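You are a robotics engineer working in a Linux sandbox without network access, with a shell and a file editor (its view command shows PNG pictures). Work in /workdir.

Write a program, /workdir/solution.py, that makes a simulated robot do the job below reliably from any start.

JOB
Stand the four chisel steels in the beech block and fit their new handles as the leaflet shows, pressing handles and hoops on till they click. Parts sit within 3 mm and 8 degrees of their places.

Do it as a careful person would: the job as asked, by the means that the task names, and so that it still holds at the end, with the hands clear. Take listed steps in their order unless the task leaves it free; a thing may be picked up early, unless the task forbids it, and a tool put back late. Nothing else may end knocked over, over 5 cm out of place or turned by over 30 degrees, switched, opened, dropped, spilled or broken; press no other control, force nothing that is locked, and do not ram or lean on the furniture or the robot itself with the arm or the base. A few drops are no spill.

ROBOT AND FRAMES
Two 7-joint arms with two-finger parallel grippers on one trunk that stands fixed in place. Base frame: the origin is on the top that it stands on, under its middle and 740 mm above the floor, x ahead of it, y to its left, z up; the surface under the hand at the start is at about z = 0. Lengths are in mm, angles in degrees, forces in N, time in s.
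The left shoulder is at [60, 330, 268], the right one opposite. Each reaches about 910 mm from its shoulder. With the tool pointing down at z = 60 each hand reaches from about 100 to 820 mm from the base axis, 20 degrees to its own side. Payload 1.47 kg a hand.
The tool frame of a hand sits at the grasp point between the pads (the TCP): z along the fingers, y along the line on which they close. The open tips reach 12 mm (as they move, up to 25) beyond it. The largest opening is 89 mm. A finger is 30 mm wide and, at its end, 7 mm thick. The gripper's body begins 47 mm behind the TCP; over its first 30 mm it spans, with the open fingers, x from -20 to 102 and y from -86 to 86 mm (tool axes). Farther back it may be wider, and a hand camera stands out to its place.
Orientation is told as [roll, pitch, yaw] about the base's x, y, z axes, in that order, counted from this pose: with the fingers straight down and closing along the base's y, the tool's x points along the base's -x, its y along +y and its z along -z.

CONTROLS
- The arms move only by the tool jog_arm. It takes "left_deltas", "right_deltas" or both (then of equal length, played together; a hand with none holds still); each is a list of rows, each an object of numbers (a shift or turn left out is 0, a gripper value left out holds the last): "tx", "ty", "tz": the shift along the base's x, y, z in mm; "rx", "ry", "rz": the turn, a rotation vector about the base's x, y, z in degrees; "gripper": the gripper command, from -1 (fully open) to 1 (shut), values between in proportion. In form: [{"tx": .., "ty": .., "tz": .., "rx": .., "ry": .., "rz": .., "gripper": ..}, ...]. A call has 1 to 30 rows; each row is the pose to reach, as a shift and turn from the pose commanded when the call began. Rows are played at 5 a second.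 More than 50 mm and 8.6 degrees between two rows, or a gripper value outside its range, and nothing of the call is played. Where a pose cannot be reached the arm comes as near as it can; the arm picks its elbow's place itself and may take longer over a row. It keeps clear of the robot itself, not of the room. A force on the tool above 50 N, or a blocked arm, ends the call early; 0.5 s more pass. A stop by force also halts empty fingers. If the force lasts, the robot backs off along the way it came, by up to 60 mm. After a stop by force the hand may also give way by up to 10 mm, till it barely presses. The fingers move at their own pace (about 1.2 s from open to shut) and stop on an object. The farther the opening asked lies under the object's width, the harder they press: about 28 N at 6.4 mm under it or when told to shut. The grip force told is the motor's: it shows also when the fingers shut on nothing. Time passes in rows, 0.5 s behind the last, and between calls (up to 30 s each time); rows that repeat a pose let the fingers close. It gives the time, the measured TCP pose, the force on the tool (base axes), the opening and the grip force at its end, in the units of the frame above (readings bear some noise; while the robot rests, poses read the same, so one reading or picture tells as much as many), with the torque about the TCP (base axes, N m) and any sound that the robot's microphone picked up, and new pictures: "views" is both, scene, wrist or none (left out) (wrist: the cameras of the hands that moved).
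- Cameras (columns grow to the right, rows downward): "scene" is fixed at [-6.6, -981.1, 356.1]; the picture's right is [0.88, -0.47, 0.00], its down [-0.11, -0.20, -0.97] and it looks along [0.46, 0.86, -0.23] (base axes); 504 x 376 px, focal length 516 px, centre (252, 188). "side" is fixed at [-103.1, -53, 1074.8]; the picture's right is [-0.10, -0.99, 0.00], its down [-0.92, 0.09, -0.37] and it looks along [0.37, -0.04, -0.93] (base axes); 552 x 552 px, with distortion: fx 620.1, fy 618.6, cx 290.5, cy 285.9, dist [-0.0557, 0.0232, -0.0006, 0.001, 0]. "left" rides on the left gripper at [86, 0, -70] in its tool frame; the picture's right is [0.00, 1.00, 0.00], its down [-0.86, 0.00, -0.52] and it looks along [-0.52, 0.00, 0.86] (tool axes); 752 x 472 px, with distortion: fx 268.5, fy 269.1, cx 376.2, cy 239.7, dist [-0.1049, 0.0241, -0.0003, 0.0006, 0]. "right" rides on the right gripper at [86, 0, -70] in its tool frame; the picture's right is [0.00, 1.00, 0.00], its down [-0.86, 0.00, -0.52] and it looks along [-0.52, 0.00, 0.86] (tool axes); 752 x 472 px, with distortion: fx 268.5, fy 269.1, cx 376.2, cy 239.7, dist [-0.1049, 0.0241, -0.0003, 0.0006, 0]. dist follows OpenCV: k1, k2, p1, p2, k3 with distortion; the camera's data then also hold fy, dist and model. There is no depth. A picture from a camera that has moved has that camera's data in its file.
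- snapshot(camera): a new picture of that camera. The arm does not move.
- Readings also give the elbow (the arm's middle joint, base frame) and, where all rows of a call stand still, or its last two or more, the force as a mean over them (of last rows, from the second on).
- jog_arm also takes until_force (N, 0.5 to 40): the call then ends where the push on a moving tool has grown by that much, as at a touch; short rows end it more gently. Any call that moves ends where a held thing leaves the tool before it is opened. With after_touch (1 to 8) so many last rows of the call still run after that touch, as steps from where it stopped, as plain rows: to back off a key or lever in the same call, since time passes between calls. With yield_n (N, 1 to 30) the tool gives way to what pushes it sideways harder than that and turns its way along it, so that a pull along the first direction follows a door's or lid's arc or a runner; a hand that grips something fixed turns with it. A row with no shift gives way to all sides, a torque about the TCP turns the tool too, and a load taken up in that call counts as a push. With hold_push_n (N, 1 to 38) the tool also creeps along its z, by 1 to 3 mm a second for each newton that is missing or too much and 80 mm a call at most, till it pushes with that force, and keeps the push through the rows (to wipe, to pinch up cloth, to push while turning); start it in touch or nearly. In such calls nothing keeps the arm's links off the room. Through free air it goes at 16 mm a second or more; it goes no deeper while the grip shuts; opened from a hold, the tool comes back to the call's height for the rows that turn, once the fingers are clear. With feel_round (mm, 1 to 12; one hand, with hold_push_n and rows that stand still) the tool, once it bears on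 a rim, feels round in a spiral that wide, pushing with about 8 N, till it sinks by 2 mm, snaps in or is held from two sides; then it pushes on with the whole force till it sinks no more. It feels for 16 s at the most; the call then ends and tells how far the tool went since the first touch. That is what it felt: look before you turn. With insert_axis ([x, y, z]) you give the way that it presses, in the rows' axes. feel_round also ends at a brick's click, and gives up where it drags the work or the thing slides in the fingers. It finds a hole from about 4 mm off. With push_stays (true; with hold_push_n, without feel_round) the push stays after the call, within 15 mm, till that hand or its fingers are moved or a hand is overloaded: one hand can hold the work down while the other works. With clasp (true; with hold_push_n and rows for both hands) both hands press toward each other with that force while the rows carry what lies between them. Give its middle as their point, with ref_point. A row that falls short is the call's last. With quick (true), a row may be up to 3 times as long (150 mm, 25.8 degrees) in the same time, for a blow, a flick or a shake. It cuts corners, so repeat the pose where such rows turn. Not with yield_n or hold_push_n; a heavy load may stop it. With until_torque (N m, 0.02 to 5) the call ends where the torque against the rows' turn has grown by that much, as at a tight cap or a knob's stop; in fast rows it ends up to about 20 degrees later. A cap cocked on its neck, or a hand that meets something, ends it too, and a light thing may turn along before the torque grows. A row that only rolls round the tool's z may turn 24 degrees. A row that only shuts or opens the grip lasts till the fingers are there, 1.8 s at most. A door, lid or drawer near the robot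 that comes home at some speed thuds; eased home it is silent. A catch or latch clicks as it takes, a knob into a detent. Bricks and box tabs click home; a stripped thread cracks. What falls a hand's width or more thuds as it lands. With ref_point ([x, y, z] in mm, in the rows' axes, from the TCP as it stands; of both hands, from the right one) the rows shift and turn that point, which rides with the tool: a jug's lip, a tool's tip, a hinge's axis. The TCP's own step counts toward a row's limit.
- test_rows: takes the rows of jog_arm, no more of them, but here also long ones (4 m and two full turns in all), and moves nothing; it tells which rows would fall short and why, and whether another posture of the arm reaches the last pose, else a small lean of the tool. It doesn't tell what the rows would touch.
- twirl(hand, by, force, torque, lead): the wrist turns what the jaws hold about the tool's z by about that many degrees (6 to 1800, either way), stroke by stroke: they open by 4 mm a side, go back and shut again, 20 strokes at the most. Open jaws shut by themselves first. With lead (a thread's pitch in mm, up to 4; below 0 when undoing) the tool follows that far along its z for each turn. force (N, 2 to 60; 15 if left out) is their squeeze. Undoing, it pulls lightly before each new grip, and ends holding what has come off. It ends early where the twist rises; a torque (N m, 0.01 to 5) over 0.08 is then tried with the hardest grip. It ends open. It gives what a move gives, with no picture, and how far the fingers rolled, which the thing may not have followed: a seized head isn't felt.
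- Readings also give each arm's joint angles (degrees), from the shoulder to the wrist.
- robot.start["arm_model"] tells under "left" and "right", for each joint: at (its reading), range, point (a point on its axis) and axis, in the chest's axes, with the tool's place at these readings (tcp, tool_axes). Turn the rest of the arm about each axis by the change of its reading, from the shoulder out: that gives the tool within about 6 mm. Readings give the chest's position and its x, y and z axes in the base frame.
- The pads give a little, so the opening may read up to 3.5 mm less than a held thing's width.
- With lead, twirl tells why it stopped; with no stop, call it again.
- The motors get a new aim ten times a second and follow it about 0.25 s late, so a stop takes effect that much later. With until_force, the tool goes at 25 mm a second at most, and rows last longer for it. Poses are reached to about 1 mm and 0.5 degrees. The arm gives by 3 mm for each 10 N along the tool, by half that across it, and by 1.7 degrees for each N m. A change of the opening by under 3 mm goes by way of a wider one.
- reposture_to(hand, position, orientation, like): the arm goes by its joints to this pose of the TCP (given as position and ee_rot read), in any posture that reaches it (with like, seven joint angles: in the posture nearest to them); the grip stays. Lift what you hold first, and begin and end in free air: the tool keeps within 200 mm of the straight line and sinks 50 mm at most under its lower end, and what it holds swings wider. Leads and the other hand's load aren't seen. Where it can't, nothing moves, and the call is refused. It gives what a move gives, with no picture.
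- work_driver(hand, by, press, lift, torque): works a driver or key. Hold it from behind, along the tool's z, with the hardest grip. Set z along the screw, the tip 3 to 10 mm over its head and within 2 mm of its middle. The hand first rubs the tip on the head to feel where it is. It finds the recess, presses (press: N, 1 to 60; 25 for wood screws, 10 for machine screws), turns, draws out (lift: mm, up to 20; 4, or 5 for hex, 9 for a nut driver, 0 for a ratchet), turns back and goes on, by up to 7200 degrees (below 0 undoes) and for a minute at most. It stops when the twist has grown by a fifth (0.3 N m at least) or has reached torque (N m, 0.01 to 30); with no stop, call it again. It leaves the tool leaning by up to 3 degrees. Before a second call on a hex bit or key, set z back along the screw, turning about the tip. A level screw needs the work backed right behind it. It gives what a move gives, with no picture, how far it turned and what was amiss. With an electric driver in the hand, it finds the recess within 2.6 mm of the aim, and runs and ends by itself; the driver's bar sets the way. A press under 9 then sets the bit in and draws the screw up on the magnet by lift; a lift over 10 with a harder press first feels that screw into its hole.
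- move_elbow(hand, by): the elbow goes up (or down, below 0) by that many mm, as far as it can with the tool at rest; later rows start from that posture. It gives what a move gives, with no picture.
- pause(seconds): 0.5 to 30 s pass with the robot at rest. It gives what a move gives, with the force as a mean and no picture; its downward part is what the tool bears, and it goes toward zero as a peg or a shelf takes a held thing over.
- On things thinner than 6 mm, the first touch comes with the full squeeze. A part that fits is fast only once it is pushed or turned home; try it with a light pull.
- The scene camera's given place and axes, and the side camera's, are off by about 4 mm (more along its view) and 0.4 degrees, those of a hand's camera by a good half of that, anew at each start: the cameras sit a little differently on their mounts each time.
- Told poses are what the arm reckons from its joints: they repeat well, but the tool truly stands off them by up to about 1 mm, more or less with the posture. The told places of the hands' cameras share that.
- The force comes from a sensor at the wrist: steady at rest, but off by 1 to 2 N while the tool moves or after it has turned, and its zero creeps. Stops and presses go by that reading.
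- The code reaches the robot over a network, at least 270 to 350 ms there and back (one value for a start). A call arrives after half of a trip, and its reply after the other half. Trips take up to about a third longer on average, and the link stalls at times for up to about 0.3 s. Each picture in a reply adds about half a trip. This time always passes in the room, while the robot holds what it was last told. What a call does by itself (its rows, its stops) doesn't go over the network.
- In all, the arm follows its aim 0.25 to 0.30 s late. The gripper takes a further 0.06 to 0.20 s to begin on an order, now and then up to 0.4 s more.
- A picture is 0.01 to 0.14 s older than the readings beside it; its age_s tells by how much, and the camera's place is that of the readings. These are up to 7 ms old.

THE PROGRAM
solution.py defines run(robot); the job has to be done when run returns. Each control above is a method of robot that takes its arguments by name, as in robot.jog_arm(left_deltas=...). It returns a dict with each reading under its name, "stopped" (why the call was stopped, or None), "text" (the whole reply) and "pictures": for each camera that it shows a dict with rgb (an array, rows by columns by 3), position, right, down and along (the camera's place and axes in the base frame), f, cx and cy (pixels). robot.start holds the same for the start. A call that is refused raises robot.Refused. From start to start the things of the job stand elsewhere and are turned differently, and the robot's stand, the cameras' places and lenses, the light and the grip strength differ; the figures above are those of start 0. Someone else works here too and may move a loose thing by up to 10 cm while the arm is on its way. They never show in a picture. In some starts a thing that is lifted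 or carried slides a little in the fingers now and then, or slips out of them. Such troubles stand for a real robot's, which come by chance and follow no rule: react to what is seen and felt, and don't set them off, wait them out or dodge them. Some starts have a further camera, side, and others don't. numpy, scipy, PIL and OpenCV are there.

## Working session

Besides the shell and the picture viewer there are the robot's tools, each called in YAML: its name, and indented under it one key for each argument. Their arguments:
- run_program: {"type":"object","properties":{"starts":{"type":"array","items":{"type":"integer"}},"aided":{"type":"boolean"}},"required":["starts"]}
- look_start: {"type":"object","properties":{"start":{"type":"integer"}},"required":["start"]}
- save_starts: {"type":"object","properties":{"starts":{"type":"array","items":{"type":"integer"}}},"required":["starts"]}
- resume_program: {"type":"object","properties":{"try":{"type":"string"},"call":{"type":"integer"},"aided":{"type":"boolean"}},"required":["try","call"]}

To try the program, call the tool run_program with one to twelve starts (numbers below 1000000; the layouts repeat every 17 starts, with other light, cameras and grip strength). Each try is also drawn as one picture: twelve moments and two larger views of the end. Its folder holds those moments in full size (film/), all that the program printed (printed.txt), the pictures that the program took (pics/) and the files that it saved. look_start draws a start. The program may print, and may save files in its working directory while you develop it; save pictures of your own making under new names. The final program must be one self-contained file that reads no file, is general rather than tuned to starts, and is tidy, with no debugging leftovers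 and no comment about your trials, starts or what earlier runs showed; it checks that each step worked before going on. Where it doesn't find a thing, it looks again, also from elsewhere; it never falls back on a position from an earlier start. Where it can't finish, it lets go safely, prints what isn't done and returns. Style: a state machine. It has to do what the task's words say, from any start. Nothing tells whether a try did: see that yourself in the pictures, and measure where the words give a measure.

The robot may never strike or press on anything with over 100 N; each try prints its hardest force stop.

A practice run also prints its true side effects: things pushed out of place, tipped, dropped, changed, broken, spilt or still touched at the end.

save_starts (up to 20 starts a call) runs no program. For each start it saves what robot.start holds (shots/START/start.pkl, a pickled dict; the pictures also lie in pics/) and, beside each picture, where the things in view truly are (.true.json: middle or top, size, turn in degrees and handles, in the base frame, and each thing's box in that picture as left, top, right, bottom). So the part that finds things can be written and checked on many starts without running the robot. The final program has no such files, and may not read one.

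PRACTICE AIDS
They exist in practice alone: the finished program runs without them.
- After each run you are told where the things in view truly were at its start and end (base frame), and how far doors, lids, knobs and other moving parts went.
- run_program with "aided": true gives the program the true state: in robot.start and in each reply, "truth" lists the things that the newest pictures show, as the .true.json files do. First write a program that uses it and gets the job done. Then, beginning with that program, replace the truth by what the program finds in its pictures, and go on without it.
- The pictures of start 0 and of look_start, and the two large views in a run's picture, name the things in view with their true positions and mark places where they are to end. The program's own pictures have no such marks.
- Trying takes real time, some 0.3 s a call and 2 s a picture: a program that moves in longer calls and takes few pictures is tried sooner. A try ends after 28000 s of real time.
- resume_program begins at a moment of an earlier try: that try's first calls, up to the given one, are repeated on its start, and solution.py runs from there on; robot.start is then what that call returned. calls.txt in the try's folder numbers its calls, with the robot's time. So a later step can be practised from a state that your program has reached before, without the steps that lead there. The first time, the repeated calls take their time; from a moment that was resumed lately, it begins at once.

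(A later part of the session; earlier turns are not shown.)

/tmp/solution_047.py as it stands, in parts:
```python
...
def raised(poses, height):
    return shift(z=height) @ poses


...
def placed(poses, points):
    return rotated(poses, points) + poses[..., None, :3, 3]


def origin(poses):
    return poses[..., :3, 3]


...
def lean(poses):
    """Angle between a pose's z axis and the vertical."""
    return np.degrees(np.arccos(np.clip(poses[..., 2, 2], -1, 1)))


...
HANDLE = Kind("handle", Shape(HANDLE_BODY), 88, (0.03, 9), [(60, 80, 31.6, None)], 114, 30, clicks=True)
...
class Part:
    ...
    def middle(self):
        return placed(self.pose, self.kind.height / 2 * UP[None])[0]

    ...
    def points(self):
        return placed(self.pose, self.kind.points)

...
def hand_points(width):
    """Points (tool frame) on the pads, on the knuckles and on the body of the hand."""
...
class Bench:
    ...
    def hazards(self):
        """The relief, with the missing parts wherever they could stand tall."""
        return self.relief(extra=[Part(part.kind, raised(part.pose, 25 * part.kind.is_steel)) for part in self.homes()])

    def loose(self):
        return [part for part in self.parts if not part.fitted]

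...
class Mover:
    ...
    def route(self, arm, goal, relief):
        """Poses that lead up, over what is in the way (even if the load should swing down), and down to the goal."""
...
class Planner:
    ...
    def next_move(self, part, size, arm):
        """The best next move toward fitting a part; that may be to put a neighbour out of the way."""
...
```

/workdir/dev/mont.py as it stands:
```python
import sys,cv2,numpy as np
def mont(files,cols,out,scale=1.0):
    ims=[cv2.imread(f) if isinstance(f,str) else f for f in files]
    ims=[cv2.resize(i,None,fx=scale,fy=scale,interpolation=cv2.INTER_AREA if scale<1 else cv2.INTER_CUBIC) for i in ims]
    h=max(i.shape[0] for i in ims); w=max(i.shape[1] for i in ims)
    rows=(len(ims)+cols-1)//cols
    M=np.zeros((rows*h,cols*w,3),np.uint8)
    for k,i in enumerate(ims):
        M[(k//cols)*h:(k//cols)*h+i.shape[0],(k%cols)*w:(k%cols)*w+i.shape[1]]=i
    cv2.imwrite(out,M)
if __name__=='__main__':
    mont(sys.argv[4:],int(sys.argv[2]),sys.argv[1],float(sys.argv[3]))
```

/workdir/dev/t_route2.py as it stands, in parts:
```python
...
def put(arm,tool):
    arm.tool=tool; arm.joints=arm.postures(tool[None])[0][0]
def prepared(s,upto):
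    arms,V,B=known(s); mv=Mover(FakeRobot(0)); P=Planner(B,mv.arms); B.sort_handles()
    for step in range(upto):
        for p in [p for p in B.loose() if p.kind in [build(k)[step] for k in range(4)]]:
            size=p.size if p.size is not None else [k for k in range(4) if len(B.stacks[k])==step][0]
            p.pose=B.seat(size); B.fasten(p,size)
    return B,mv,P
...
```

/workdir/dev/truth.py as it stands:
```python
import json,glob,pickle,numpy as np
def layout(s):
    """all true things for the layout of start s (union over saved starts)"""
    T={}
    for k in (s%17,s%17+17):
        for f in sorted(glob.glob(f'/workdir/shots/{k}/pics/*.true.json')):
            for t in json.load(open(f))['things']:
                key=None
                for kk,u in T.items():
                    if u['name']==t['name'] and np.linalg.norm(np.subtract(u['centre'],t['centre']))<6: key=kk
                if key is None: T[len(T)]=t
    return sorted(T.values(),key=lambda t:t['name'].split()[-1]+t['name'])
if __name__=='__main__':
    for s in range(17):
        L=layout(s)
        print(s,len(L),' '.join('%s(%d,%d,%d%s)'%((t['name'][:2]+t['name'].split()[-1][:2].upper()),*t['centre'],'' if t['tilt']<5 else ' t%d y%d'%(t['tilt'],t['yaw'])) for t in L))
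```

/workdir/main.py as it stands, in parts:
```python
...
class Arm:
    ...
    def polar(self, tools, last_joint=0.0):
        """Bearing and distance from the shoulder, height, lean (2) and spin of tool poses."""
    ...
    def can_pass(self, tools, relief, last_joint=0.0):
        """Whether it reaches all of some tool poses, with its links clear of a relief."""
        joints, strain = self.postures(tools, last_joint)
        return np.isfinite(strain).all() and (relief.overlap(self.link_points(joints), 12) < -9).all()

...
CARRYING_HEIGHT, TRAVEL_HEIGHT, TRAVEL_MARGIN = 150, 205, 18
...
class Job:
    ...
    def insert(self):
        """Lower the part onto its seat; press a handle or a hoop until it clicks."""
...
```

```bash
cd /workdir && cat src/g_mover.py
```

```text
# ---------------------------------------------------------------- moving

CARRYING_HEIGHT, TRAVEL_HEIGHT, TRAVEL_MARGIN = 150, 205, 18


def upper_hull(heights):
    """The lowest concave curve that passes over evenly spaced heights."""
    heights = heights.copy()
    for first in range(len(heights) - 2):
        slope = ((heights[first + 1:] - heights[first]) / np.arange(1, len(heights) - first)).max()
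        heights[first + 1] = heights[first] + slope
    return heights


def between(first, second, step=45.0, angle=8.0):
    """Poses along the straight way from one pose (left out) to another."""
    offset, vector = origin(second) - origin(first), rotation_vector(second @ inverse(first))
    count = max(1, int(np.ceil(max(length(offset) / step, length(vector) / angle))))
    share = np.arange(1, count + 1)[:, None] / count
    return shift(*(share * offset + origin(first)).T) @ turn(*(share * vector).T) @ shift(*-origin(first)) @ first


def sidesteps(arm, pose, relief):
    """The free ones of some short, straight ways from a pose toward the bench's middle; the first is to stay."""
    ways = [between(pose, shift(np.copysign(90, 330 - origin(pose)[0]), 0, rise) @ pose, 15) for rise in (80, 0)]
    return [pose[None]] + [np.concatenate([pose[None], way]) for way in ways
                           if relief.overlap(placed(way, arm.bulk), 4).max() < -5 and arm.can_pass(way, relief)]


def arch(arm, first, last, relief):
    """Runs of poses that lead up, over what is in the way (even if the load should swing down), and down again."""
    start, end = arm.polar(first[None], arm.joints[6])[0], arm.polar(last[None])[0]
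    share, dangling = np.linspace(0, 1, 41), -length(arm.load).max(initial=0) * UP
    lowest = (length(origin(last) - origin(first)) > 150) * (CARRYING_HEIGHT if len(arm.load) else TRAVEL_HEIGHT)
    for bulge in (0, 40, -40, 90, -90, 160):
        polar = start + share[:, None] * (end - start)
        polar[:, 1] += bulge * np.sin(np.pi * share)
        tools = arm.tools_at(polar)
        points = np.concatenate([placed(tools, arm.bulk), origin(tools)[:, None] + dangling], 1)
        needed = polar[:, 2] + relief.overlap(points, TRAVEL_MARGIN) + 14
        polar[:, 2] = upper_hull(np.maximum(polar[:, 2], np.maximum(needed, lowest)))
        tools = arm.tools_at(polar)
        if arm.can_pass(tools[4:-4:2], relief, arm.joints[6] * (1 - share[4:-4:2])):
            steps = np.maximum(length(np.diff(origin(tools), axis=0)) / 44,
                               length(rotation_vector(tools[1:] @ inverse(tools[:-1]))) / 7.5)
            spent = np.r_[0, np.cumsum(steps + 1e-6)]
            stops = spaced(0, spent[-1], 1)[1:]
            across = arm.tools_at(np.stack([np.interp(stops, spent, column) for column in polar.T], 1))
            up = [between(first, tools[0]), tools[:1]] if polar[0, 2] > start[2] + 1 else []
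            down = [tools[-1:], between(tools[-1], last, 30)] if polar[-1, 2] > end[2] + 1 else []
            return up + [across] + down
    return []


class Mover:
    """Drives the robot and keeps the arms' readings up to date."""

    def __init__(self, robot):
        self.robot = robot
        self.arms = [Arm(name, robot.start) for name in ("left", "right")]
        for arm, other in itertools.permutations(self.arms):
            arm.obstacles += other.parked_rods()
        self.clicks = 0

    def call(self, control, **arguments):
        try:
            reply = getattr(self.robot, control)(**arguments)
        except self.robot.Refused as refusal:
            raise Setback(f"{control} was refused: {refusal}") from refusal
        for arm in self.arms:
            arm.read(reply)
        self.clicks += "snap" in reply["text"]
        return reply

    @staticmethod
    def rows(start, poses, opening=None):
        turns = rotation_vector(poses @ inverse(start))
        for before, vector in zip(turns, turns[1:]):
            if length(vector - before) > 180:
                vector *= 1 - 360 / max(length(vector), 1e-9)
        steps = np.c_[origin(poses) - origin(start), turns]
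        grip = {} if opening is None else {"gripper": float(np.clip(1 - opening / 44.5, -1, 1))}
        return [dict(zip(("tx", "ty", "tz", "rx", "ry", "rz"), step), **grip) for step in steps.tolist()]

    def jog(self, arm, poses, opening=None, **options):
        """One call along a few poses; gives the reply, also where it ended early."""
        return self.call("jog_arm", **{arm.name + "_deltas": self.rows(arm.tool, poses, opening)}, **options)

    def rehearse(self, arm, poses):
        """Make sure, without moving, that an arm can follow some poses; else the last one is shunned."""
        some = poses[np.unique(np.linspace(len(poses) - 1, 0, 30).astype(int))]
        try:
            verdict = self.robot.test_rows(**{arm.name + "_deltas": self.rows(arm.tool, some)})["text"]
        except self.robot.Refused as refusal:
            verdict = f"it would fall short: {refusal}"
        if "fall short" in verdict:
            arm.shunned.append(poses[-1])
            raise OutOfReach(f"the {arm.name} arm can't get there")

    def follow(self, arm, poses, opening=None, look=False):
        """Go through free air along any number of poses; with look, gives a view from the last."""
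        poses = np.concatenate([poses, poses[[-1, -1]]])
        for first in range(0, len(poses), 30):
            batch = poses[first:first + 30]
            reply = self.jog(arm, batch, opening, views="wrist" if look and first + 30 >= len(poses) else "none")
            if reply["stopped"]:
                raise Setback(f"the {arm.name} arm was stopped: {reply['stopped']}")
            miss = inverse(batch[-1]) @ arm.tool
            if "out of reach" in reply["text"] and (length(origin(miss)) > 4 or length(rotation_vector(miss)) > 2):
                arm.shunned.append(poses[-1])
                raise OutOfReach(f"the {arm.name} arm fell short of its goal")
        return View(reply["pictures"][arm.name], arm) if look else None

    def slide(self, arm, goal, opening=None, look=False, step=30.0):
        return self.follow(arm, between(arm.tool, goal, step), opening, look)

    def lift(self, arm, height, step):
        """Go up; slant away from a column that is near, and toward mid-reach where the arm is folded or stretched."""
        away = origin(arm.tool)[:2] - np.copysign(ZONE_CENTRE, origin(arm.tool)[:2])
        away *= max(0, intrusion(arm.tool, arm.width)) / length(away)
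        polar = arm.polar((shift(*away, height) @ arm.tool)[None], arm.joints[6])
        try:
            self.slide(arm, arm.tools_at(polar)[0], step=step)
        except OutOfReach:
            polar[0, 1] += np.clip(400 - polar[0, 1], -height / 2, height / 2)
            self.slide(arm, arm.tools_at(polar)[0], step=step)

    def grip(self, arm, opening):
        reply = self.jog(arm, np.array([arm.tool] * 3), opening, views="none")
        if reply["stopped"]:
            raise Setback(f"the {arm.name} fingers were stopped: {reply['stopped']}")

    def press(self, arm, goal, force):
        """Go slowly to a pose, or until the push has grown by a force; gives the way that is left."""
        poses = between(arm.tool, goal, max(2.5, length(origin(goal) - origin(arm.tool)) / 27))
        self.jog(arm, np.concatenate([poses, poses[-1:]]), until_force=force, views="none")
        return length(origin(goal) - origin(arm.tool))

    @staticmethod
    def route(arm, goal, relief):
        """Poses that lead to a goal; near the mast or the wall they begin or end with a step aside."""
        for leaving, coming in itertools.product(sidesteps(arm, arm.tool, relief), sidesteps(arm, goal, relief)):
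            way = arch(arm, leaving[-1], coming[-1], relief)
            if way:
                return np.concatenate([leaving[1:], *way, coming[::-1][1:]])
        arm.shunned.append(goal)
        raise OutOfReach(f"no way found for the {arm.name} arm")

    def travel(self, arm, goal, relief, opening=None, look=False):
        """Bring one arm to a pose, with the other one out of the way."""
        for other in self.arms:
            if other is not arm or arm.is_twisted:
                self.park(other, relief)
        way = self.route(arm, goal, relief)
        self.rehearse(arm, way)
        view = self.follow(arm, way, opening, look)
        if arm.is_twisted:
            arm.shunned.append(goal)
            raise OutOfReach(f"the {arm.name} wrist has flipped over")
        self.lift_elbow(arm)
        return view

    def lift_elbow(self, arm):
        """Bring a sagging elbow up to where the planner reckons with it."""
        planned, strain = arm.postures(arm.tool[None], arm.joints[6])
        elbows = arm.forward(np.array([planned[0], arm.joints]))[1][:, 3, 2]
        if np.isfinite(strain[0]) and elbows[0] - elbows[1] > 12:
            self.call("move_elbow", hand=arm.name, by=float(elbows[0] - elbows[1]))

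    def park(self, arm, relief):
        """Bring an arm to its side, in the posture that leaves the other one most room."""
        way = origin(arm.parked) - origin(arm.tool)
        if arm.is_twisted:
            self.jog(arm, between(arm.tool, raised(arm.tool, max(way[2], 0) + 40)), views="none")
        elif length(way) > 20:
            self.follow(arm, self.route(arm, arm.parked, relief))
        else:
            return
        angles = Rotation.from_matrix((arm.parked @ POINTING_DOWN)[:3, :3]).as_euler("xyz", degrees=True)
        self.call("reposture_to", hand=arm.name, position=origin(arm.parked).tolist(),
                  orientation=angles.tolist(), like=arm.parked_joints.tolist())
```

```bash
cd /workdir && cat dev/t_route2.py; echo ------; cat dev/t_route3.py; echo ------; cat dev/sub.py; cat dev/build.sh; wc -l src/*
```

```text
from off import *
def put(arm,tool):
    arm.tool=tool; arm.joints=arm.postures(tool[None])[0][0]
def prepared(s,upto):
    arms,V,B=known(s); mv=Mover(FakeRobot(0)); P=Planner(B,mv.arms); B.sort_handles()
    for step in range(upto):
        for p in [p for p in B.loose() if p.kind in [build(k)[step] for k in range(4)]]:
            size=p.size if p.size is not None else [k for k in range(4) if len(B.stacks[k])==step][0]
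            p.pose=B.seat(size); B.fasten(p,size)
    return B,mv,P
def explain(arm,goal,relief):
    start, end = arm.polar(arm.tool[None], arm.joints[6])[0], arm.polar(goal[None])[0]; print('start',start.round(),'end',end.round())
    share = np.linspace(0, 1, 41)
    hand = np.vstack([points[::3] for points in hand_points(OPEN)] + [arm.load[::9]])
    dangling = -length(arm.load).max(initial=0) * UP
    for bulge in (0, 40, -40, 90, -90, 160):
        polar = start + share[:, None] * (end - start)
        polar[:, 1] += bulge * np.sin(np.pi * share)
        tools = arm.tools_at(polar)
        points = np.concatenate([placed(tools, hand), origin(tools)[:, None] + dangling], 1)
        needed = polar[:, 2] + relief.overlap(points, TRAVEL_MARGIN) + 14
        polar[:, 2] = upper_hull(np.maximum(polar[:, 2], np.maximum(needed, 150)))
        tools = arm.tools_at(polar)
        joints, strain = arm.postures(tools[4:-4:2], arm.joints[6] * (1 - share[4:-4:2]))
        _,pv,ax=arm.forward(joints)
        print(bulge,'needed',needed[::4].round(),'\n   z',polar[4:-4:2,2].round(),'\n   strain',strain.round(),'\n   room',arm.room(tools[4:-4:2],pv[:,5],ax[:,5]).round(),'\n   links',relief.overlap(arm.link_points(joints), 12).round())
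if __name__=='__main__':
  for s,upto,xy in((35,3,(2,-210)),(50,2,None)):
    B,mv,P=prepared(s,upto); kind=build(0)[upto]
    p=min([p for p in B.loose() if p.kind is kind],key=lambda p:p.middle[0])
    if xy: p.pose=shift(*(xy-p.middle[:2]))@p.pose
    size=3 if p.size is None else p.size
    for a in mv.arms: put(a,a.parked)
    m=P.next_move(p,size,mv.arms[1]); arm=m.arm; put(arm,raised(m.pick,48)); arm.load=placed(inverse(m.grasp),kind.points)
    goal=raised(m.goal,kind.entry+HOVER)@m.grasp
    try: mv.route(arm,goal,B.relief([p])); print('ok')
    except OutOfReach: explain(arm,goal,B.relief([p]))
------
from off import *
mv=Mover(FakeRobot(0))
for f in sys.argv[1:]:
  for name,tool,joints,load,goal,H in pickle.load(open(f,'rb')):
    arm=mv.arms[name=='right']; arm.tool,arm.joints,arm.load=tool,joints,load; arm.width=31.6 if len(load)>2500 else 23
    rel=Relief(np.zeros((0,3))); rel.heights[:]=H; t=time.time()
    try: w=mv.route(arm,goal,rel); print(origin(tool).round(),'ok',len(w),'maxz %.0f'%w[:,2,3].max(),'first',origin(w[:8:2]).round().tolist(),'end err',np.abs(w[-1]-goal).max().round(3),'step',length(np.diff(origin(np.concatenate([tool[None],w])),axis=0)).max().round(),length(rotation_vector(w[1:]@inverse(w[:-1]))).max().round(1),'%.2fs'%(time.time()-t))
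    except OutOfReach: print(origin(tool).round(),'NO WAY')
    for rise in (80,0):
        way=between(tool, shift(np.copysign(90, 330 - origin(tool)[0]), 0, rise) @ tool, 15); print('   ',len(load),rel.overlap(placed(way, arm.bulk), 4).round(),arm.can_pass(way,rel),'x-axis',tool[:3,0].round(2))
        j,st=arm.postures(way); print('      ',st.round(),rel.overlap(arm.link_points(j),12).round(),j[[0,-1]].round().tolist())
------
def sub(f,a,b,n=1):
    f='/workdir/src/'+f if '/' not in f else f
    s=open(f).read(); assert s.count(a)>=1,(f,a); assert n==0 or s.count(a)==1,(f,a,s.count(a)); open(f,'w').write(s.replace(a,b))
#!/bin/bash
cd /workdir; cat src/[a-z]_*.py > main.py
   102 src/a_head.py
   135 src/b_shapes.py
   164 src/c_dims.py
   277 src/d_view.py
   181 src/e_arm.py
   545 src/f_bench.py
   183 src/g_mover.py
   325 src/h_plan.py
   456 src/i_job.py
  2368 total
```

```bash
cd /workdir && python - <<'E'
import sys; sys.path.insert(0,'dev'); from sub import sub
sub('g_mover.py','CARRYING_HEIGHT, TRAVEL_HEIGHT, TRAVEL_MARGIN = 150, 205, 18','CARRYING_HEIGHT, TRAVEL_HEIGHT, CEILING, TRAVEL_MARGIN = 150, 205, 480, 18')
sub('g_mover.py','''        if arm.can_pass(tools[4:-4:2], relief, arm.joints[6] * (1 - share[4:-4:2])):''','''        low_enough = polar[:, 2].max() < max(CEILING, start[2] + 1, end[2] + 1)
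        if low_enough and arm.can_pass(tools[4:-4:2], relief, arm.joints[6] * (1 - share[4:-4:2])):''')
E
bash dev/build.sh; awk 'length>120' main.py; python dev/t_route2.py; python dev/t_route3.py /tmp/cases1.pkl /tmp/cases2.pkl; cat dev/t_sweep.py
```

```text
ok
start [ 100.  224.   85.  -42.  -16. -227.] end [  60.  486.  275.   39.   23. -240.]
0 needed [595. 744. 729. 692. 242. 147. 133. 166. 166. 265. 271.] 
   z [744. 742. 729. 710. 692. 662. 632. 602. 572. 543. 513. 483. 453. 424. 394. 364. 334.] 
   strain [inf inf inf inf inf inf inf  3.  1.  0.  0.  0.  0.  0.  0.  0.  0.] 
   room [377. 362. 343. 323. 303. 281. 256. 234. 215. 200. 186. 175. 167. 162. 161. 159. 159.] 
   links [-404. -141.  -95.  -85.  -75.  -67. -113. -507. -573. -567. -560. -552. -421. -371. -350. -329. -331.]
40 needed [595. 744. 729. 673. 242. 129. 144. 159. 169. 272. 271.] 
   z [744. 742. 729. 710. 686. 656. 627. 598. 568. 539. 510. 480. 451. 422. 392. 363. 333.] 
   strain [inf inf inf inf inf inf inf inf inf  1.  0.  0.  0.  0.  0.  0.  0.] 
   room [366. 346. 322. 297. 271. 246. 219. 195. 177. 163. 153. 147. 144. 145. 148. 150. 153.] 
   links [-403.  -98.  -86.  -59.  -63.  -90.  -96. -125. -514. -557. -551. -491. -418. -384. -348. -365. -336.]
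-40 needed [595. 728. 720. 692. 576. 156. 129. 161. 172. 252. 271.] 
   z [729. 731. 723. 710. 696. 674. 644. 613. 582. 551. 521. 490. 459. 428. 398. 367. 336.] 
   strain [inf inf inf inf inf inf inf  2.  0.  0.  0.  0.  0.  0.  0.  0.  0.] 
   room [382. 374. 363. 349. 335. 318. 295. 274. 255. 238. 221. 206. 193. 182. 175. 170. 165.] 
   links [-434. -578. -145.  -95.  -88. -116. -170. -400. -395. -388. -381. -409. -465. -391. -354. -332. -334.]
90 needed [595. 744. 729. 654. 101. 103. 148. 163. 193. 272. 271.] 
   z [744. 742. 729. 701. 672. 644. 615. 587. 559. 530. 502. 473. 445. 417. 388. 360. 332.] 
   strain [inf inf inf inf inf inf inf inf inf inf inf  2.  1.  0.  0.  0.  0.] 
   room [352. 326. 296. 261. 228. 200. 171. 146. 129. 119. 114. 114. 118. 125. 131. 139. 147.] 
   links [-141.  -90.  -58.  -47.  -49.  -48.  -72. -461. -546. -538. -528. -461. -412. -379. -361. -349. -329.]
-90 needed [595. 694. 688. 692. 285. 140. 119. 166. 170. 196. 271.] 
   z [694. 695. 695. 695. 692. 675. 644. 613. 583. 552. 521. 490. 459. 429. 398. 367. 336.] 
   strain [ 1.  3. inf inf inf inf  3.  0.  0.  0.  0.  0.  0.  0.  0.  0.  0.] 
   room [386. 384. 381. 378. 372. 360. 340. 321. 303. 283. 264. 244. 225. 208. 194. 183. 173.] 
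   links [-391. -393. -403. -436. -402. -407. -408. -387. -380. -372. -365. -357. -365. -356. -354. -319. -338.]
160 needed [595. 744. 694. 175. 101. 112. 113. 169. 269. 251. 271.] 
   z [744. 742. 716. 688. 661. 633. 606. 578. 550. 523. 495. 468. 440. 413. 385. 357. 330.] 
   strain [inf inf inf inf inf inf inf inf inf inf inf inf inf inf  2.  0.  0.] 
   room [333. 298. 253. 211. 171. 137. 107.  82.  67.  64.  68.  77.  90. 102. 114. 127. 140.] 
   links [ -98.  -59.  -55.  -29.   19.   31.  -73. -485. -473. -497. -503. -420. -386. -365. -341. -331. -304.]
[649. 373.  76.] ok 22 maxz 221 first [[639.0, 373.0, 85.0], [619.0, 373.0, 102.0], [599.0, 373.0, 120.0], [579.0, 373.0, 138.0]] end err 0.0 step 44.0 4.7 0.07s
    1044 [ -57.  -66.  -75.  -84.  -92. -101. -110. -119. -128.] True x-axis [-0. -1. -0.]
       [0. 0. 0. 0. 0. 0. 0. 0. 0.] [-218. -226. -235. -244. -253. -262. -271. -280. -289.] [[-4.0, 30.0, -0.0, 100.0, 0.0, 50.0, -94.0], [-5.0, 10.0, -0.0, 117.0, 0.0, 53.0, -95.0]]
    1044 [-48. -48. -48. -48. -48. -48.] True x-axis [-0. -1. -0.]
       [0. 0. 0. 0. 0. 0.] [-209. -209. -209. -209. -209. -209.] [[-4.0, 30.0, -0.0, 102.0, 0.0, 48.0, -94.0], [-5.0, 18.0, -0.0, 121.0, 0.0, 41.0, -95.0]]
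[  23. -109.   85.] NO WAY
    4124 [ -57.  -66.  -75.  -84.  -92. -101. -110. -111. -118.] False x-axis [0.38 0.65 0.66]
       [ 3.  4.  5. inf inf inf inf inf inf] [-151. -136. -115. -123. -127. -132. -134. -115. -121.] [[113.0, -32.0, 27.0, 176.0, -39.0, 52.0, 111.0], [163.0, -81.0, -36.0, 178.0, -70.0, 111.0, 105.0]]
    4124 [-48. -48. -48. -48. -42. -38.] False x-axis [0.38 0.65 0.66]
       [ 3.  6. inf inf inf inf] [-147. -134. -136. -141. -126. -133.] [[111.0, -31.0, 27.0, 177.0, -41.0, 50.0, 113.0], [162.0, -64.0, -57.0, 178.0, -89.0, 96.0, 118.0]]
[626. 455.  76.] ok 13 maxz 221 first [[626.0, 455.0, 113.0], [626.0, 455.0, 150.0], [589.0, 382.0, 163.0], [541.0, 315.0, 176.0]] end err 0.0 step 42.0 5.2 0.04s
    1044 [ -57.  -66.  -75.  -84.  -92. -101. -110. -119. -118.] True x-axis [ 0.5  -0.87  0.  ]
       [0. 0. 0. 0. 0. 0. 0. 0. 0.] [-218. -226. -235. -244. -253. -262. -271. -278. -287.] [[-13.0, 28.0, -0.0, 103.0, 0.0, 48.0, -73.0], [-15.0, 9.0, -0.0, 119.0, 0.0, 53.0, -75.0]]
    1044 [-48. -48. -48. -48. -48. -38.] True x-axis [ 0.5  -0.87  0.  ]
       [0. 0. 0. 0. 0. 0.] [-209. -209. -209. -209. -209. -207.] [[-13.0, 28.0, -0.0, 105.0, 0.0, 47.0, -73.0], [-15.0, 17.0, -0.0, 123.0, 0.0, 40.0, -75.0]]
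"""offline: plan + route for every part of a layout, optionally shoved"""
from off import *
import sys
seed=int(sys.argv[1]); K=int(sys.argv[2]); rng=np.random.default_rng(seed)
def put(arm,tool):
    arm.tool=tool; arm.joints=arm.postures(tool[None])[0][0]
def trial(B,mv,P,p,size):
    for a in mv.arms: a.shunned=[]; a.load=np.zeros((0,3)); put(a,a.parked)
    m=P.next_move(p,size,P.nearest_arm(p.middle))
    if not m: return 'NONE',None
    arm=m.arm; tips=placed(m.pick,hand_points(round(m.opening))[0])[:,2].min(); out=''
    try: mv.route(arm,raised(m.pick,m.part.points[:,2].max()+14-tips),B.hazards())
    except OutOfReach: out+='APPROACH '
    away=origin(m.pick)[:2]-np.copysign(ZONE_CENTRE,origin(m.pick)[:2]); away*=max(0,intrusion(m.pick,m.width))/length(away)
    put(arm,shift(*away,LIFT)@m.pick); kind=m.part.kind; arm.load=placed(inverse(m.grasp),kind.points)
    h=kind.height if kind.is_steel and lean(m.goal)>45 else kind.entry+HOVER
    try: mv.route(arm,raised(m.goal,h)@m.grasp,B.relief([m.part]))
    except OutOfReach: out+='CARRY '; CASES.append((arm.name,arm.tool,arm.joints,arm.load,raised(m.goal,h)@m.grasp,B.relief([m.part]).heights.astype(np.float16)))
    return out,m
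CASES=[]
for s in map(int,sys.argv[3:]):
    arms,V,B=known(s); mv=Mover(FakeRobot(0)); P=Planner(B,mv.arms); B.find_cloths(V); B.sort_handles(); del V; n=0
    for step in range(4):
        todo=[p for p in B.loose() if p.kind in [build(k)[step] for k in range(4)]]
        todo.sort(key=lambda p:p.upright==(p.kind is HANDLE))
        for p in todo:
            size=p.size if p.size is not None else [k for k in range(4) if len(B.stacks[k])==step][0]
            home=p.pose; rel=B.relief([p])
            for k in range(K+1):
                p.pose=home
                if k:
                    if p.kind.is_steel and p.upright: break
                    for _ in range(30):
                        p.pose=shift(*rotated(turn(z=rng.uniform(0,360)),np.array([rng.uniform(40,100),0,0])))@home
                        f=B.floor(p.points); p.pose=raised(p.pose,f.max()-p.points[:,2].min())
                        if f.min()==f.max() and rel.overlap(p.points,6)<0.5 and p.points[:,0].min()>0 and np.abs(p.points[:,1]).max()<600: break
                    else: continue
                r,m=trial(B,mv,P,p,size); n+=1
                if r: print(s%17,'home' if not k else 'shoved',p.kind.name,p.middle.round(),'lean %.0f'%lean(p.pose),r,*((m.arm.name,'c%.0f'%m.cost,'fit' if m.fits else 'park','tilt %.0f'%(180-lean(m.pick)),'other' if m.part is not p else '') if m else ()),flush=True)
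            p.pose=B.seat(size); B.fasten(p,size)
    print('layout',s%17,'trials',n,flush=True)
    pickle.dump(CASES,open('/tmp/cases%d.pkl'%seed,'wb'))
```

```bash
cd /workdir && cat src/i_job.py
```

```text
# ---------------------------------------------------------------- the job

# x, y, yaw and pitch of the left hand for a look over the bench; the right one's are their mirror images.
SURVEY = [(400, 130, 0, 0), (240, 240, 0, 15), (360, 480, 75, 0), (200, 480, 120, 15),
          (240, 160, 105, 0), (480, 120, 180, 0), (480, 320, 180, 0)]
BENCH_AREA, WIDER_AREA = np.array([[0, 576], [-576, 576]]), np.array([[0, 672], [-720, 720]])
HOVER, LIFT, OVERSHOOT, SWUNG = 22, 48, 10, 12
BESIDE_HOOP, HOOP_OPENING, LEANING, PLUMB, EXAMINATIONS = 268, 52, 4.5, 2.3, 10
RETRIES = 2
CONVINCED = 0.05  # by how much one way round must fit a part's pictures better than the other

# Shifts across and along the row, and rolls, that are tried in turn while a part misses its seat.
AIM_OFFSETS = [(0, 0, 0), (0, 0, 0), (0, 1, 0), (0, -1, 0), (0, 0, 10), (0, 0, -10), (1.5, 0, 0), (-1.5, 0, 0)]


def strayed(before, after, kind):
    """How far either end of a part is from where it was; a ring's axis counts as if it were longer."""
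    ends = (kind.height / 2 + np.array([[-1], [1]]) * max(kind.height / 2, 20)) * UP
    return length(placed(before, ends) - placed(after, ends)).max()


class Job:
    """The state machine.  Each state is a method that gives the next one; a Setback leads to recover."""

    def __init__(self, robot):
        self.mover, self.bench = Mover(robot), Bench()
        self.planner = Planner(self.bench, self.mover.arms)
        self.arm, self.views = self.mover.arms[0], []
        self.part = self.size = self.move = self.held = self.lost_at = self.setback = None
        self.surveys = self.vain_surveys = self.misses = self.setbacks = self.clicks = 0
        self.in_doubt, self.patience = True, 50
        self.opening, self.plumb = OPEN, set()
        self.examined, self.last_side, self.past = [0] * 4, [0] * 4, [0.9] * 4

    def run(self):
        state = self.choose
        while state:
            try:
                state = state()
            except Setback as setback:
                print(f"{state.__name__}: {setback}")
                self.setback, self.patience = setback, self.patience - 1
                state = self.recover if self.patience > -10 else None
        undone = [f"{kind.name} in slot {size + 1}" for size, stack in enumerate(self.bench.stacks)
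                  for kind in build(size)[len(stack):]]
        undone = undone or [f"chisel {size + 1} was not seen to stand plumb" for size in {0, 1, 2, 3} - self.plumb]
        print("Not done: " + ", ".join(undone) if undone else "All four chisels are fitted.")

    def choose(self):
        """Count what sits on its seat as fitted, and pick the next part of the leaflet's current step."""
        bench = self.bench
        if bench.block is None:
            return self.survey if self.surveys < 4 else self.finish
        for size in range(4):
            part = bench.occupant(size)
            if part and self.is_seated(part, size):
                bench.fasten(part, size)
                self.clicks = self.mover.clicks
        step = min(map(len, bench.stacks))
        if self.patience <= 0:
            return self.finish
        if step == 4:
            unsure = [size for size in range(4) if size not in self.plumb and self.examined[size] < EXAMINATIONS]
            self.size = min(unsure, key=self.examined.__getitem__, default=None)
            return self.finish if self.size is None else self.examine
        tasks = [(part, size) for size in range(4) for part in bench.loose() if len(bench.stacks[size]) == step
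                 and part.kind is bench.wanted(size) and part.size in (None, size)]
        if self.in_doubt or bench.missing() and self.vain_surveys < (1 if tasks else 4):
            return self.survey
        if not tasks:
            return self.finish
        occupants = [bench.occupant(size) for size in range(4)]
        self.part, self.size = min(tasks, key=lambda task: (
            occupants[task[1]] not in (None, task[0]), task[0].failures, task[0] is not occupants[task[1]],
            task[0] is not self.part, task[0].upright == (task[0].kind is HANDLE)))
        return self.locate

    def is_seated(self, part, size):
        """Whether a part stands on a chisel's seat and, if it is one that clicks, has just clicked."""
        if part.kind is not self.bench.wanted(size) or part.kind.clicks and not self.has_clicked():
            return False
        offset = origin(part.pose) - origin(self.bench.seat(size))
        return part.upright and abs(offset[2]) < 3 and length(offset) < 9

    def has_clicked(self):
        return self.mover.clicks > self.clicks

    # ---- finding things

    def survey(self):
        """Look over the whole bench, each time from somewhat different places."""
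        bench, self.views = self.bench, []
        first, relief = bench.block is None, bench.hazards()
        dx, dy, _ = rotated(turn(z=137 * self.surveys), np.array([45.0, 0, 0])) * (self.surveys > 0)
        self.surveys += 1
        for self.arm, (x, y, yaw, pitch) in itertools.product(self.mover.arms, SURVEY):
            side = self.arm.side
            goal = (shift(x + dx, side * (y + dy), 230) @ turn(z=side * (yaw + abs(dx))) @ turn(y=pitch)
                    @ POINTING_DOWN)
            goal = clear_above(goal[None], relief)
            if np.isfinite(reach_cost(self.arm, goal, relief))[0]:
                with contextlib.suppress(OutOfReach):
                    self.views.append(self.mover.travel(self.arm, goal[0], relief, OPEN, look=True))
        if (first or not bench.is_in_place(self.views)) and not bench.find_block(self.views):
            raise Setback("the block was not found")
        bench.review(self.views, WIDER_AREA if self.vain_surveys else BENCH_AREA, aloft=not first)
        bench.find_cloths(self.views)
        if first:
            bench.calibrate(self.views, [part for part in bench.parts if part.upright and part.score > SURE
                                         and not part.kind.is_steel], 4)
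        self.vain_surveys += bool(bench.missing()) and not first
        self.in_doubt, self.lost_at, self.views = False, None, []
        return self.choose

    def look(self, points, face=None):
        """Take a picture of some points from another side than so far; of a face that looks some way, a close one."""
        self.arm = self.planner.nearest_arm(points.mean(0))
        for _ in range(3):
            goal = self.planner.viewpoint(points, self.arm, self.views, face)
            with contextlib.suppress(OutOfReach):
                return self.views.append(self.mover.travel(self.arm, goal, self.bench.hazards(), OPEN, look=True))
        raise OutOfReach("no viewpoint is within reach")

    def lose(self, part, place):
        """Forget where a part is; gives the state that looks for it, nearby or else all over the bench."""
        print(f"a {part.kind.name} is not where it was")
        if part in self.bench.parts:
            self.bench.parts.remove(part)
            self.bench.vanished.append(part)
        is_first = self.lost_at is None
        self.lost_at, self.vain_surveys = place, 0
        self.patience -= 1
        return self.search_nearby if is_first else self.survey

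    def search_nearby(self):
        """Look round the place where a part went missing."""
        centre, self.views = np.clip(self.lost_at[:2], *(BENCH_AREA + [[100, 0], [0, 0]]).T), []
        for offset in rotated(turn(z=[20, 110, 200, 290]), np.array([70.0, 0, 0])):
            spot = np.clip(centre + offset[:2], *(BENCH_AREA + [[130, 0], [0, 0]]).T)
            self.look(np.c_[spot + grid(*[(-30, 0, 30)] * 2), np.full(9, 25)])
        if not self.bench.is_in_place(self.views):
            raise Setback("the block or the board has moved")
        self.bench.review(self.views, centre[:, None] + (-120, 120), aloft=True)
        return self.choose

    def locate(self):
        """Look at the part, and at any neighbour that doesn't show where it should."""
        part, bench, self.views = self.part, self.bench, []
        self.look(part.points)
        if not bench.confirm(part, self.views):
            self.look(part.points)
            if not bench.confirm(part, self.views):
                return self.lose(part, part.middle)
        for other in bench.loose():
            if other is not part and length(other.middle - part.middle) < 160 and not bench.shows(other, self.views):
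                self.look(other.points)
                if not bench.confirm(other, self.views[-1:]):
                    return self.lose(other, other.middle)
        return self.inspect if part.kind.is_ring or not part.upright else self.approach

    def inspect(self):
        """Look closely at how the part lies, and which way round it is."""
        part, bench = self.part, self.bench
        for face in part.open_ends() if part.kind.is_ring else [None]:
            self.look(part.points, face)
        if not bench.confirm(part, self.views):
            return self.lose(part, part.middle)
        if part.kind.is_steel:
            bench.fit(part, self.views, bench.relief([part]), part.pose @ turn(z=(-50, -25, 25, 50)))
            return self.approach
        bench.orient(part, self.views)
        return self.inspect if part.conviction < CONVINCED and len(self.views) < 5 else self.approach

    # ---- taking a part

    def approach(self):
        """Plan the move, bring the open fingers over the part, and look once more."""
        self.move = move = self.planner.next_move(self.part, self.size, self.arm)
        if not move:
            raise Setback(f"no way found to take a {self.part.kind.name}")
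        part, before, self.arm, self.opening = move.part, move.part.pose, move.arm, move.opening
        tips = placed(move.pick, hand_points(round(move.opening))[0])[:, 2].min()
        self.mover.grip(self.arm, move.opening)
        view = self.mover.travel(self.arm, raised(move.pick, part.points[:, 2].max() + 14 - tips),
                                 self.bench.hazards(), look=True)
        if not (self.bench.confirm if part.upright else self.bench.shows)(part, [view]):
            self.rise()
            return self.lose(part, part.middle)
        if strayed(before, part.pose, part.kind) > 3:
            self.patience -= 1
            self.rise()
            return self.approach if self.patience > 0 else self.choose
        pick = shift(*(origin(part.pose) - origin(before)) * (1, 1, 0)) @ move.pick
        self.move = move._replace(pick=pick)
        self.mover.rehearse(self.arm, np.concatenate([between(self.arm.tool, pick, 12),
                                                      between(pick, raised(pick, LIFT), 12)]))
        return self.take

    def take(self):
        """Go down round the part, shut the fingers and lift it; for a grasp close to the ground, feel for that."""
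        move, arm = self.move, self.arm
        room = -self.bench.fixed.overlap(placed(move.pick, hand_points(round(move.width))[0]), 0)
        growth = max(0, fingertip(move.width) - fingertip(move.opening)) * -move.pick[2, 2]
        beyond = (room + growth + 2.5) * (room < TIP_CLEARANCE - 0.1)
        self.mover.slide(arm, raised(move.pick, origin(arm.tool)[2] - origin(move.pick)[2]))
        if self.mover.press(arm, raised(move.pick, -beyond), 4) < beyond + 3:
            if beyond:
                self.mover.slide(arm, raised(arm.tool, growth + FELT_CLEARANCE))
            self.mover.grip(arm, 0)
        if not self.is_holding():
            arm.shunned.append(move.pick)
            raise Setback(f"the fingers did not get hold of the {move.part.kind.name}")
        self.bench.parts.remove(move.part)
        self.hold(inverse(move.grasp))
        self.misses, self.setbacks, self.clicks, self.lost_at = 0, 0, self.mover.clicks, None
        self.mover.lift(arm, LIFT, 12)
        self.opening = min(move.opening, move.width + SPARE)
        return self.carry

    def is_holding(self):
        return -min(4, self.move.width / 2) < self.arm.width - self.move.width < 2.5

    def hold(self, pose):
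        """Note how the part sits in the tool's frame; None when the hand is empty."""
        self.held = pose
        self.arm.load = np.zeros((0, 3)) if pose is None else placed(pose, self.move.part.kind.points)

    def rise(self):
        """Draw the hand straight up, clear of everything."""
        clear = clear_above(self.arm.tool[None], self.bench.hazards())[0]
        self.mover.lift(self.arm, origin(clear)[2] - origin(self.arm.tool)[2], 15)

    # ---- placing it

    def carry(self):
        """Bring the part over its goal, a lying steel so high that it may swing down, and look at it there."""
        move, kind = self.move, self.move.part.kind
        height = kind.height if kind.is_steel and lean(move.goal) > 45 else kind.entry + HOVER
        over = raised(move.goal, height) @ move.grasp
        self.views = [self.mover.travel(self.arm, over, self.bench.relief(), look=True)]
        self.mover.rehearse(self.arm, between(over, move.goal @ move.grasp))
        return self.align if move.fits else self.set_down

    def choose_goal(self, may_fit=True):
        """Choose anew where and how the part in the hand is to go."""
        planner = Planner(self.bench, self.mover.arms, self.move)
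        self.move = planner.another_goal(self.size, may_fit and self.move.part is self.part)
        return self.carry

    def measure_held(self, view):
        """See how the part sits between the pads; gives by how much it has swung, or None if it doesn't show."""
        kind, gripped = self.move.part.kind, inverse(self.move.grasp)
        if not self.is_holding():
            raise Setback(f"the {kind.name} has left the fingers")
        axis = gripped[:3, 2]
        along = (fingertip(self.move.width) - 8) * axis[2] - origin(gripped) @ axis
        pivot = (view.tool @ shift(*origin(gripped) + np.clip(along, 0, kind.height) * axis)
                 @ turn(y=np.degrees(np.arctan2(axis[0], axis[2]))))
        pose, score = find_held(kind, view, view.tool @ gripped, pivot)
        if score < LIKELY - 0.05:
            return None
        self.hold(inverse(view.tool) @ pose)
        view.mask(placed(pose, kind.points[::3]))
        if strayed(self.held, gripped, kind) > 4:
            self.move = self.move._replace(grasp=inverse(self.held))
        return lean(inverse(gripped) @ self.held)

    def over_seat(self, height):
        """The tool's pose with the held part in line with its seat, at some height over it."""
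        across, along, roll = AIM_OFFSETS[self.misses % len(AIM_OFFSETS)]
        seat = self.bench.seat(self.size) @ shift(across, along, height) @ turn(z=roll)
        if self.part.kind.is_steel:
            return seat @ turn(z=180 * (self.move.goal[:3, 0] @ seat[:3, 0] < 0)) @ inverse(self.held)
        return aligned(self.arm.tool @ self.held, seat) @ inverse(self.held)

    def align(self):
        """Measure the part and its seat in one picture, and line them up."""
        kind = self.part.kind
        sight = self.bench.sight_slot if kind.is_steel else self.bench.sight_chisel
        for _ in range(3):
            swing = self.measure_held(self.views[-1])
            if swing is None or swing > SWUNG:
                raise Setback(f"the {kind.name} doesn't sit in the fingers as it should")
            if not sight(self.views[-1], self.size):
                raise Setback(f"slot {self.size + 1} doesn't show as it should")
            over = self.over_seat(kind.entry + HOVER)
            if strayed(over @ self.held, self.arm.tool @ self.held, kind) < 4:
                break
            self.views = [self.mover.slide(self.arm, over, look=True)]
        return self.insert

    def insert(self):
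        """Lower the part onto its seat; press a handle or a hoop until it clicks."""
        kind, arm = self.part.kind, self.arm
        self.mover.slide(arm, self.over_seat(kind.entry + 8), step=8)
        goal = self.over_seat(-OVERSHOOT)
        for force in (3, 8, 14):
            left = self.mover.press(arm, goal, force) - OVERSHOOT
            if not self.is_holding():
                raise Setback(f"the {kind.name} has left the fingers")
            if self.has_clicked() if kind.clicks else 1 - OVERSHOOT < left < 5:
                return self.release
            if left > kind.entry - 3:
                break
        print(f"the {kind.name} stopped {left:.0f} mm short of its seat")
        self.misses += 1
        if kind.clicks and left < 3:
            self.part.doubt(self.size)
            raise Setback(f"the {kind.name} won't click")
        if self.misses == len(AIM_OFFSETS):
            self.setbacks += RETRIES
            raise Setback(f"the {kind.name} won't go on")
        self.mover.slide(arm, self.over_seat(kind.entry + HOVER), step=5)
        if not kind.is_steel:
            arm.shunned.append(arm.tool)
        return self.choose_goal

    def set_down(self):
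        """Lower the part onto a free spot."""
        swing = self.measure_held(self.views[-1])
        move, arm, kind = self.move, self.arm, self.move.part.kind
        if swing and swing > SWUNG:
            if kind.is_steel and lean(move.goal) > 45:
                return self.lay_over
            raise Setback(f"the {kind.name} has swung in the fingers")
        goal = aligned(arm.tool @ self.held, move.goal) @ inverse(self.held)
        goal = raised(goal, max(-2, self.bench.fixed.overlap(placed(goal, hand_points(round(move.width))[0]), 0) + 0.5))
        if swing is not None:
            self.mover.slide(arm, raised(goal, kind.entry), step=12)
        self.mover.press(arm, goal, 3)
        return self.release

    def lay_over(self):
        """Stand a steel that has swung down on its cutting edge, and lower its tang so that it swings back."""
        arm, goal, hanging = self.arm, self.move.goal, self.arm.tool @ self.held
        pinch = placed(inverse(self.held), (fingertip(self.move.width) - 8) * UP[None]) * UP
        standing = shift(*origin(goal) - origin(hanging)) @ hanging
        steels = between(standing, aligned(standing, goal), angle=4)
        tools = shift(*(placed(steels, pinch) - placed(hanging, pinch))[:, 0].T) @ arm.tool
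        self.mover.slide(arm, raised(tools[0], 25), step=12)
        self.mover.jog(arm, np.concatenate([tools, tools[-1:]]), until_force=6, views="none")
        return self.release

    def let_go(self):
        """Lower the part where it is until it touches something."""
        self.move = self.move._replace(goal=self.arm.tool @ self.held, fits=False)
        for _ in range(6):
            if self.mover.press(self.arm, raised(self.arm.tool, -60), 3) > 3:
                break
        return self.release

    def release(self):
        """Open the fingers and draw them back; a part that hasn't clicked is then looked at."""
        move, part, bench = self.move, self.move.part, self.bench
        part.pose = aligned(self.arm.tool @ self.held, bench.seat(self.size) if move.fits else move.goal)
        self.hold(None)
        bench.parts.append(part)
        part.parkings += not move.fits
        self.patience -= not move.fits
        self.mover.grip(self.arm, min(move.opening, move.width + SPARE))
        if move.fits and not part.kind.clicks:
            return self.check
        self.rise()
        return self.choose

    def check(self):
        """Make sure, with the hand drawn back, that a steel or a ferrule has stayed on its seat."""
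        part, bench = self.part, self.bench
        view = self.mover.slide(self.arm, clear_above(self.arm.tool[None], bench.relief())[0], look=True, step=15)
        pivot, hidden = bench.slot(self.size), bench.relief(bench.stacks[self.size] + [part]).hides
        starts = [nudged(pivot, [0, 0, 0, 0, along, 0]) @ part.pose for along in (0, -2, 2)]
        part.pose, score = best_fit(part.kind.shape, starts, [view], pivot, [1, 1, 1.5, 1, 1, 2], hidden, 4)
        return self.choose if score > LIKELY and self.is_seated(part, self.size) else self.lose(part, part.middle)

    # ---- standing the chisels plumb

    def examine(self):
        """Look down on a finished chisel, with the fingers across the row, and see whether it stands plumb."""
        bench, size, self.opening = self.bench, self.size, HOOP_OPENING
        self.examined[size] += 1
        self.arm, tool = self.planner.across_row(size, BESIDE_HOOP + 32, self.arm)
        view = self.mover.travel(self.arm, tool, bench.relief(), self.opening, look=True)
        if not (bench.sight_slot(view, size) and bench.sight_chisel(view, size)):
            self.arm.shunned.append(tool)
            raise Setback(f"chisel {size + 1} doesn't show as it should")
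        if abs(bench.tipping(size)) < PLUMB:
            self.plumb.add(size)
        return self.choose if size in self.plumb or self.examined[size] >= EXAMINATIONS else self.nudge

    def nudge(self):
        """Lean a chisel over with one finger, and ease it back just past upright with the other.

        Its foot then lies at the wall of the slot that it leans on, which is where it leans least.
        It is eased farther if it has fallen back before, and less far if it went too far.
        """
        arm, size, slot = self.arm, self.size, self.bench.slot(self.size)
        side, over, beside = np.sign(self.bench.tipping(size)), arm.tool, raised(arm.tool, -32)
        self.past[size] += 0.6 * side * self.last_side[size]
        self.last_side[size] = side
        self.plumb.clear()
        if self.mover.press(arm, beside, 4) > 3:
            raise Setback(f"the fingers did not get round hoop {size + 1}")
        gap, off_centre = arm.width / 2 - HOOP.radius, (inverse(slot) @ beside)[0, 3]
        for way in (side * (gap + LEANING), -side * (gap + self.past[size])):
            self.mover.slide(arm, shift(*(way - off_centre) * slot[:3, 0]) @ beside, step=0.9)
        self.mover.follow(arm, np.array([beside, raised(beside, 16), over]))
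        return self.examine

    # ---- when something goes wrong

    def recover(self):
        """Get the hand clear, and go on from what is then known."""
        move, arm, is_reach = self.move, self.arm, isinstance(self.setback, OutOfReach)
        if self.held is not None and self.is_holding():
            return self.try_again
        dropped, place = self.held is not None, origin(arm.tool)
        self.hold(None)
        if arm.width < self.opening - 2:
            self.mover.grip(arm, self.opening)
        self.rise()
        if dropped:
            return self.lose(move.part, place)
        if self.part:
            self.part.failures += 1
        if is_reach:
            return self.choose
        self.in_doubt |= self.lost_at is not None or not self.part
        self.lost_at = place
        return self.choose if self.in_doubt else self.search_nearby

    def try_again(self):
        """Try the part in the hand again, from other sides; then put it down and look over the bench."""
        move, arm = self.move, self.arm
        self.setbacks += 1
        if move.fits and move.part.kind.clicks and self.has_clicked():
            return self.release
        if self.setbacks > RETRIES + 3:
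            return self.let_go
        if not move.part.kind.is_steel:
            arm.shunned.append(move.goal @ move.grasp)
        self.mover.lift(arm, move.part.kind.entry, 5)
        if self.setbacks > RETRIES:
            self.in_doubt = True
            move.part.failures += 1
        return self.choose_goal(may_fit=self.setbacks <= RETRIES)

    def finish(self):
        """Leave the hands clear."""
        for self.arm in self.mover.arms:
            self.mover.park(self.arm, self.bench.hazards())


def run(robot):
    Job(robot).run()
```

```bash
cd /workdir && nproc && (for g in "34 35 36 37 38" "39 40 41 42" "43 44 45 46" "47 48 49 50"; do set -- $g; OMP_NUM_THREADS=1 timeout 280 python dev/t_sweep.py 7$1 1 $g > /tmp/sw_$1.txt 2>&1 & done; wait; cat /tmp/sw_34.txt /tmp/sw_39.txt /tmp/sw_43.txt /tmp/sw_47.txt)
```

```text
2
layout 0 trials 29
layout 1 trials 29
layout 2 trials 29
layout 3 trials 29
layout 5 trials 29
layout 6 trials 29
layout 7 trials 29
layout 8 trials 29
layout 9 trials 29
layout 10 trials 29
layout 11 trials 28
layout 12 trials 29
13 shoved hoop [ 147. -320.   14.] lean 41 NONE
layout 13 trials 29
layout 14 trials 28
layout 15 trials 28
16 home handle [ 43. -96.  15.] lean 88 APPROACH CARRY  right c13 fit tilt 45 
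layout 16 trials 29
```

```bash
cd /workdir && head -30 dev/off.py; ls runs | tail -5; ls runs/047* | head -20
```

```text
"""offline helpers"""
import sys; sys.path.insert(0,'/workdir'); sys.path.insert(0,'/workdir/dev')
import json,glob,os,pickle,time
import numpy as np, cv2
import main as M
from main import *
from rect import vstack,hstack
from mont import mont
np.set_printoptions(precision=2,suppress=True,linewidth=160)
CAM=np.eye(4); CAM[:3,:3]=np.array([[0,1,0],[-.8563,0,-.5164],[-.5164,0,.8563]]).T; CAM[:3,3]=[86,0,-70]
class FakeArm:
    def __init__(s,name): s.name=name; s.mount=np.eye(4); s.width=88.9; s.tool=None
def loadview(fn,arms,width=88.9):
    p=json.load(open(fn[:-4]+'.json')); p['rgb']=cv2.imread(fn)[:,:,::-1].copy()
    arm=arms['left' if 'left' in os.path.basename(fn) else 'right']
    T=np.eye(4); u,_,v=np.linalg.svd(np.array([p['right'],p['down'],p['along']]).T); T[:3,:3]=u@v; T[:3,3]=p['position']
    arm.tool=T@inverse(CAM); arm.width=width
    v=View(p,arm); v.name=os.path.basename(fn); return v
def newarms(): return {h:FakeArm(h) for h in('left','right')}
def draw(v,items,box=None,s=4,gamma=.8,mask=False,hidden=None):
    """items: [(shape,pose)]"""
    O=[[i[0] for i in v.outline(sh,p[None])] for sh,p in items]
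    if box is None:
        px=np.vstack([o[1] for o in O]); lo=np.maximum(px.min(0)-12,0).astype(int); hi=np.minimum(px.max(0)+12,[752,472]).astype(int); box=(*lo,*hi)
    x0,y0,x1,y1=box
    if x1<=x0 or y1<=y0: return np.zeros((4,4,3),np.uint8)
    im=v.rgb[y0:y1,x0:x1,::-1].copy()
    if mask: im[v.free[y0:y1,x0:x1]==0,2]=120
    im=(255*(cv2.resize(im,None,fx=s,fy=s,interpolation=cv2.INTER_CUBIC)/255.)**gamma).astype(np.uint8)
    for P,px,n,w in O:
047_start251
047_start252
047_start253
047_start254
047_start258
runs/047_start239:
calls.txt
film
film.png
pics
printed.txt
solution.py

runs/047_start243:
calls.txt
film
film.png
pics
printed.txt
solution.py

runs/047_start244:
calls.txt
film
film.png
```

```bash
cd /workdir && cat runs/047_start254/printed.txt; echo; cat runs/047_start239/printed.txt; cat > dev/t_l16.py <<'E'
import sys
if len(sys.argv)>1:
    import importlib.util
    spec=importlib.util.spec_from_file_location('main',sys.argv[1]); m=importlib.util.module_from_spec(spec); sys.modules['main']=m; spec.loader.exec_module(m)
from t_route2 import *
B,mv,P=prepared(50,2); kind=HANDLE
p=min([p for p in B.loose() if p.kind is kind],key=lambda p:p.middle[0])
for a in mv.arms: put(a,a.parked)
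for k in range(4):
    m=P.next_move(p,p.size,mv.arms[1]); arm=m.arm
    tips=placed(m.pick,hand_points(round(m.opening))[0])[:,2].min()
    g=raised(m.pick,m.part.points[:,2].max()+14-tips)
    try: w=mv.route(arm,g,B.hazards()); print('approach ok',origin(g).round(),w[:,2,3].max(),'tilt',180-lean(g),m.fits); break
    except OutOfReach: print('approach NO',origin(g).round(),'tilt',180-lean(g),m.fits)
E
cd dev; python t_l16.py /tmp/solution_047.py; echo; python t_l16.py
```

```text
carry: no way found for the right arm
a hoop is not where it was
All four chisels are fitted.

carry: the left arm was stopped: stopped in row 12 (left hand): the held thing left the tool; the commanded pose is now the measured one
a 22 mm steel is not where it was
the 22 mm steel stopped 40 mm short of its seat
the 22 mm steel stopped 41 mm short of its seat
the 22 mm steel stopped 41 mm short of its seat
the 22 mm steel stopped 41 mm short of its seat
the 22 mm steel stopped 41 mm short of its seat
align: the 30 mm steel doesn't sit in the fingers as it should
align: the 30 mm steel doesn't sit in the fingers as it should
carry: the right arm can't get there
carry: the left arm was stopped: stopped in row 17 (left hand): the held thing left the tool; the commanded pose is now the measured one
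a ferrule is not where it was
a hoop is not where it was
carry: no way found for the right arm
carry: no way found for the right arm
carry: no way found for the right arm
carry: no way found for the right arm
carry: no way found for the right arm
carry: no way found for the right arm
a hoop is not where it was
carry: no way found for the right arm
carry: no way found for the right arm
All four chisels are fitted.
approach ok [  23. -109.   80.] 717.2309426864073 tilt 44.8584405831607 True

approach NO [  23. -109.   80.] tilt 44.8584405831607 True
approach ok [  23. -108.   81.] 393.57393319065045 tilt 31.290788217608423 True
```

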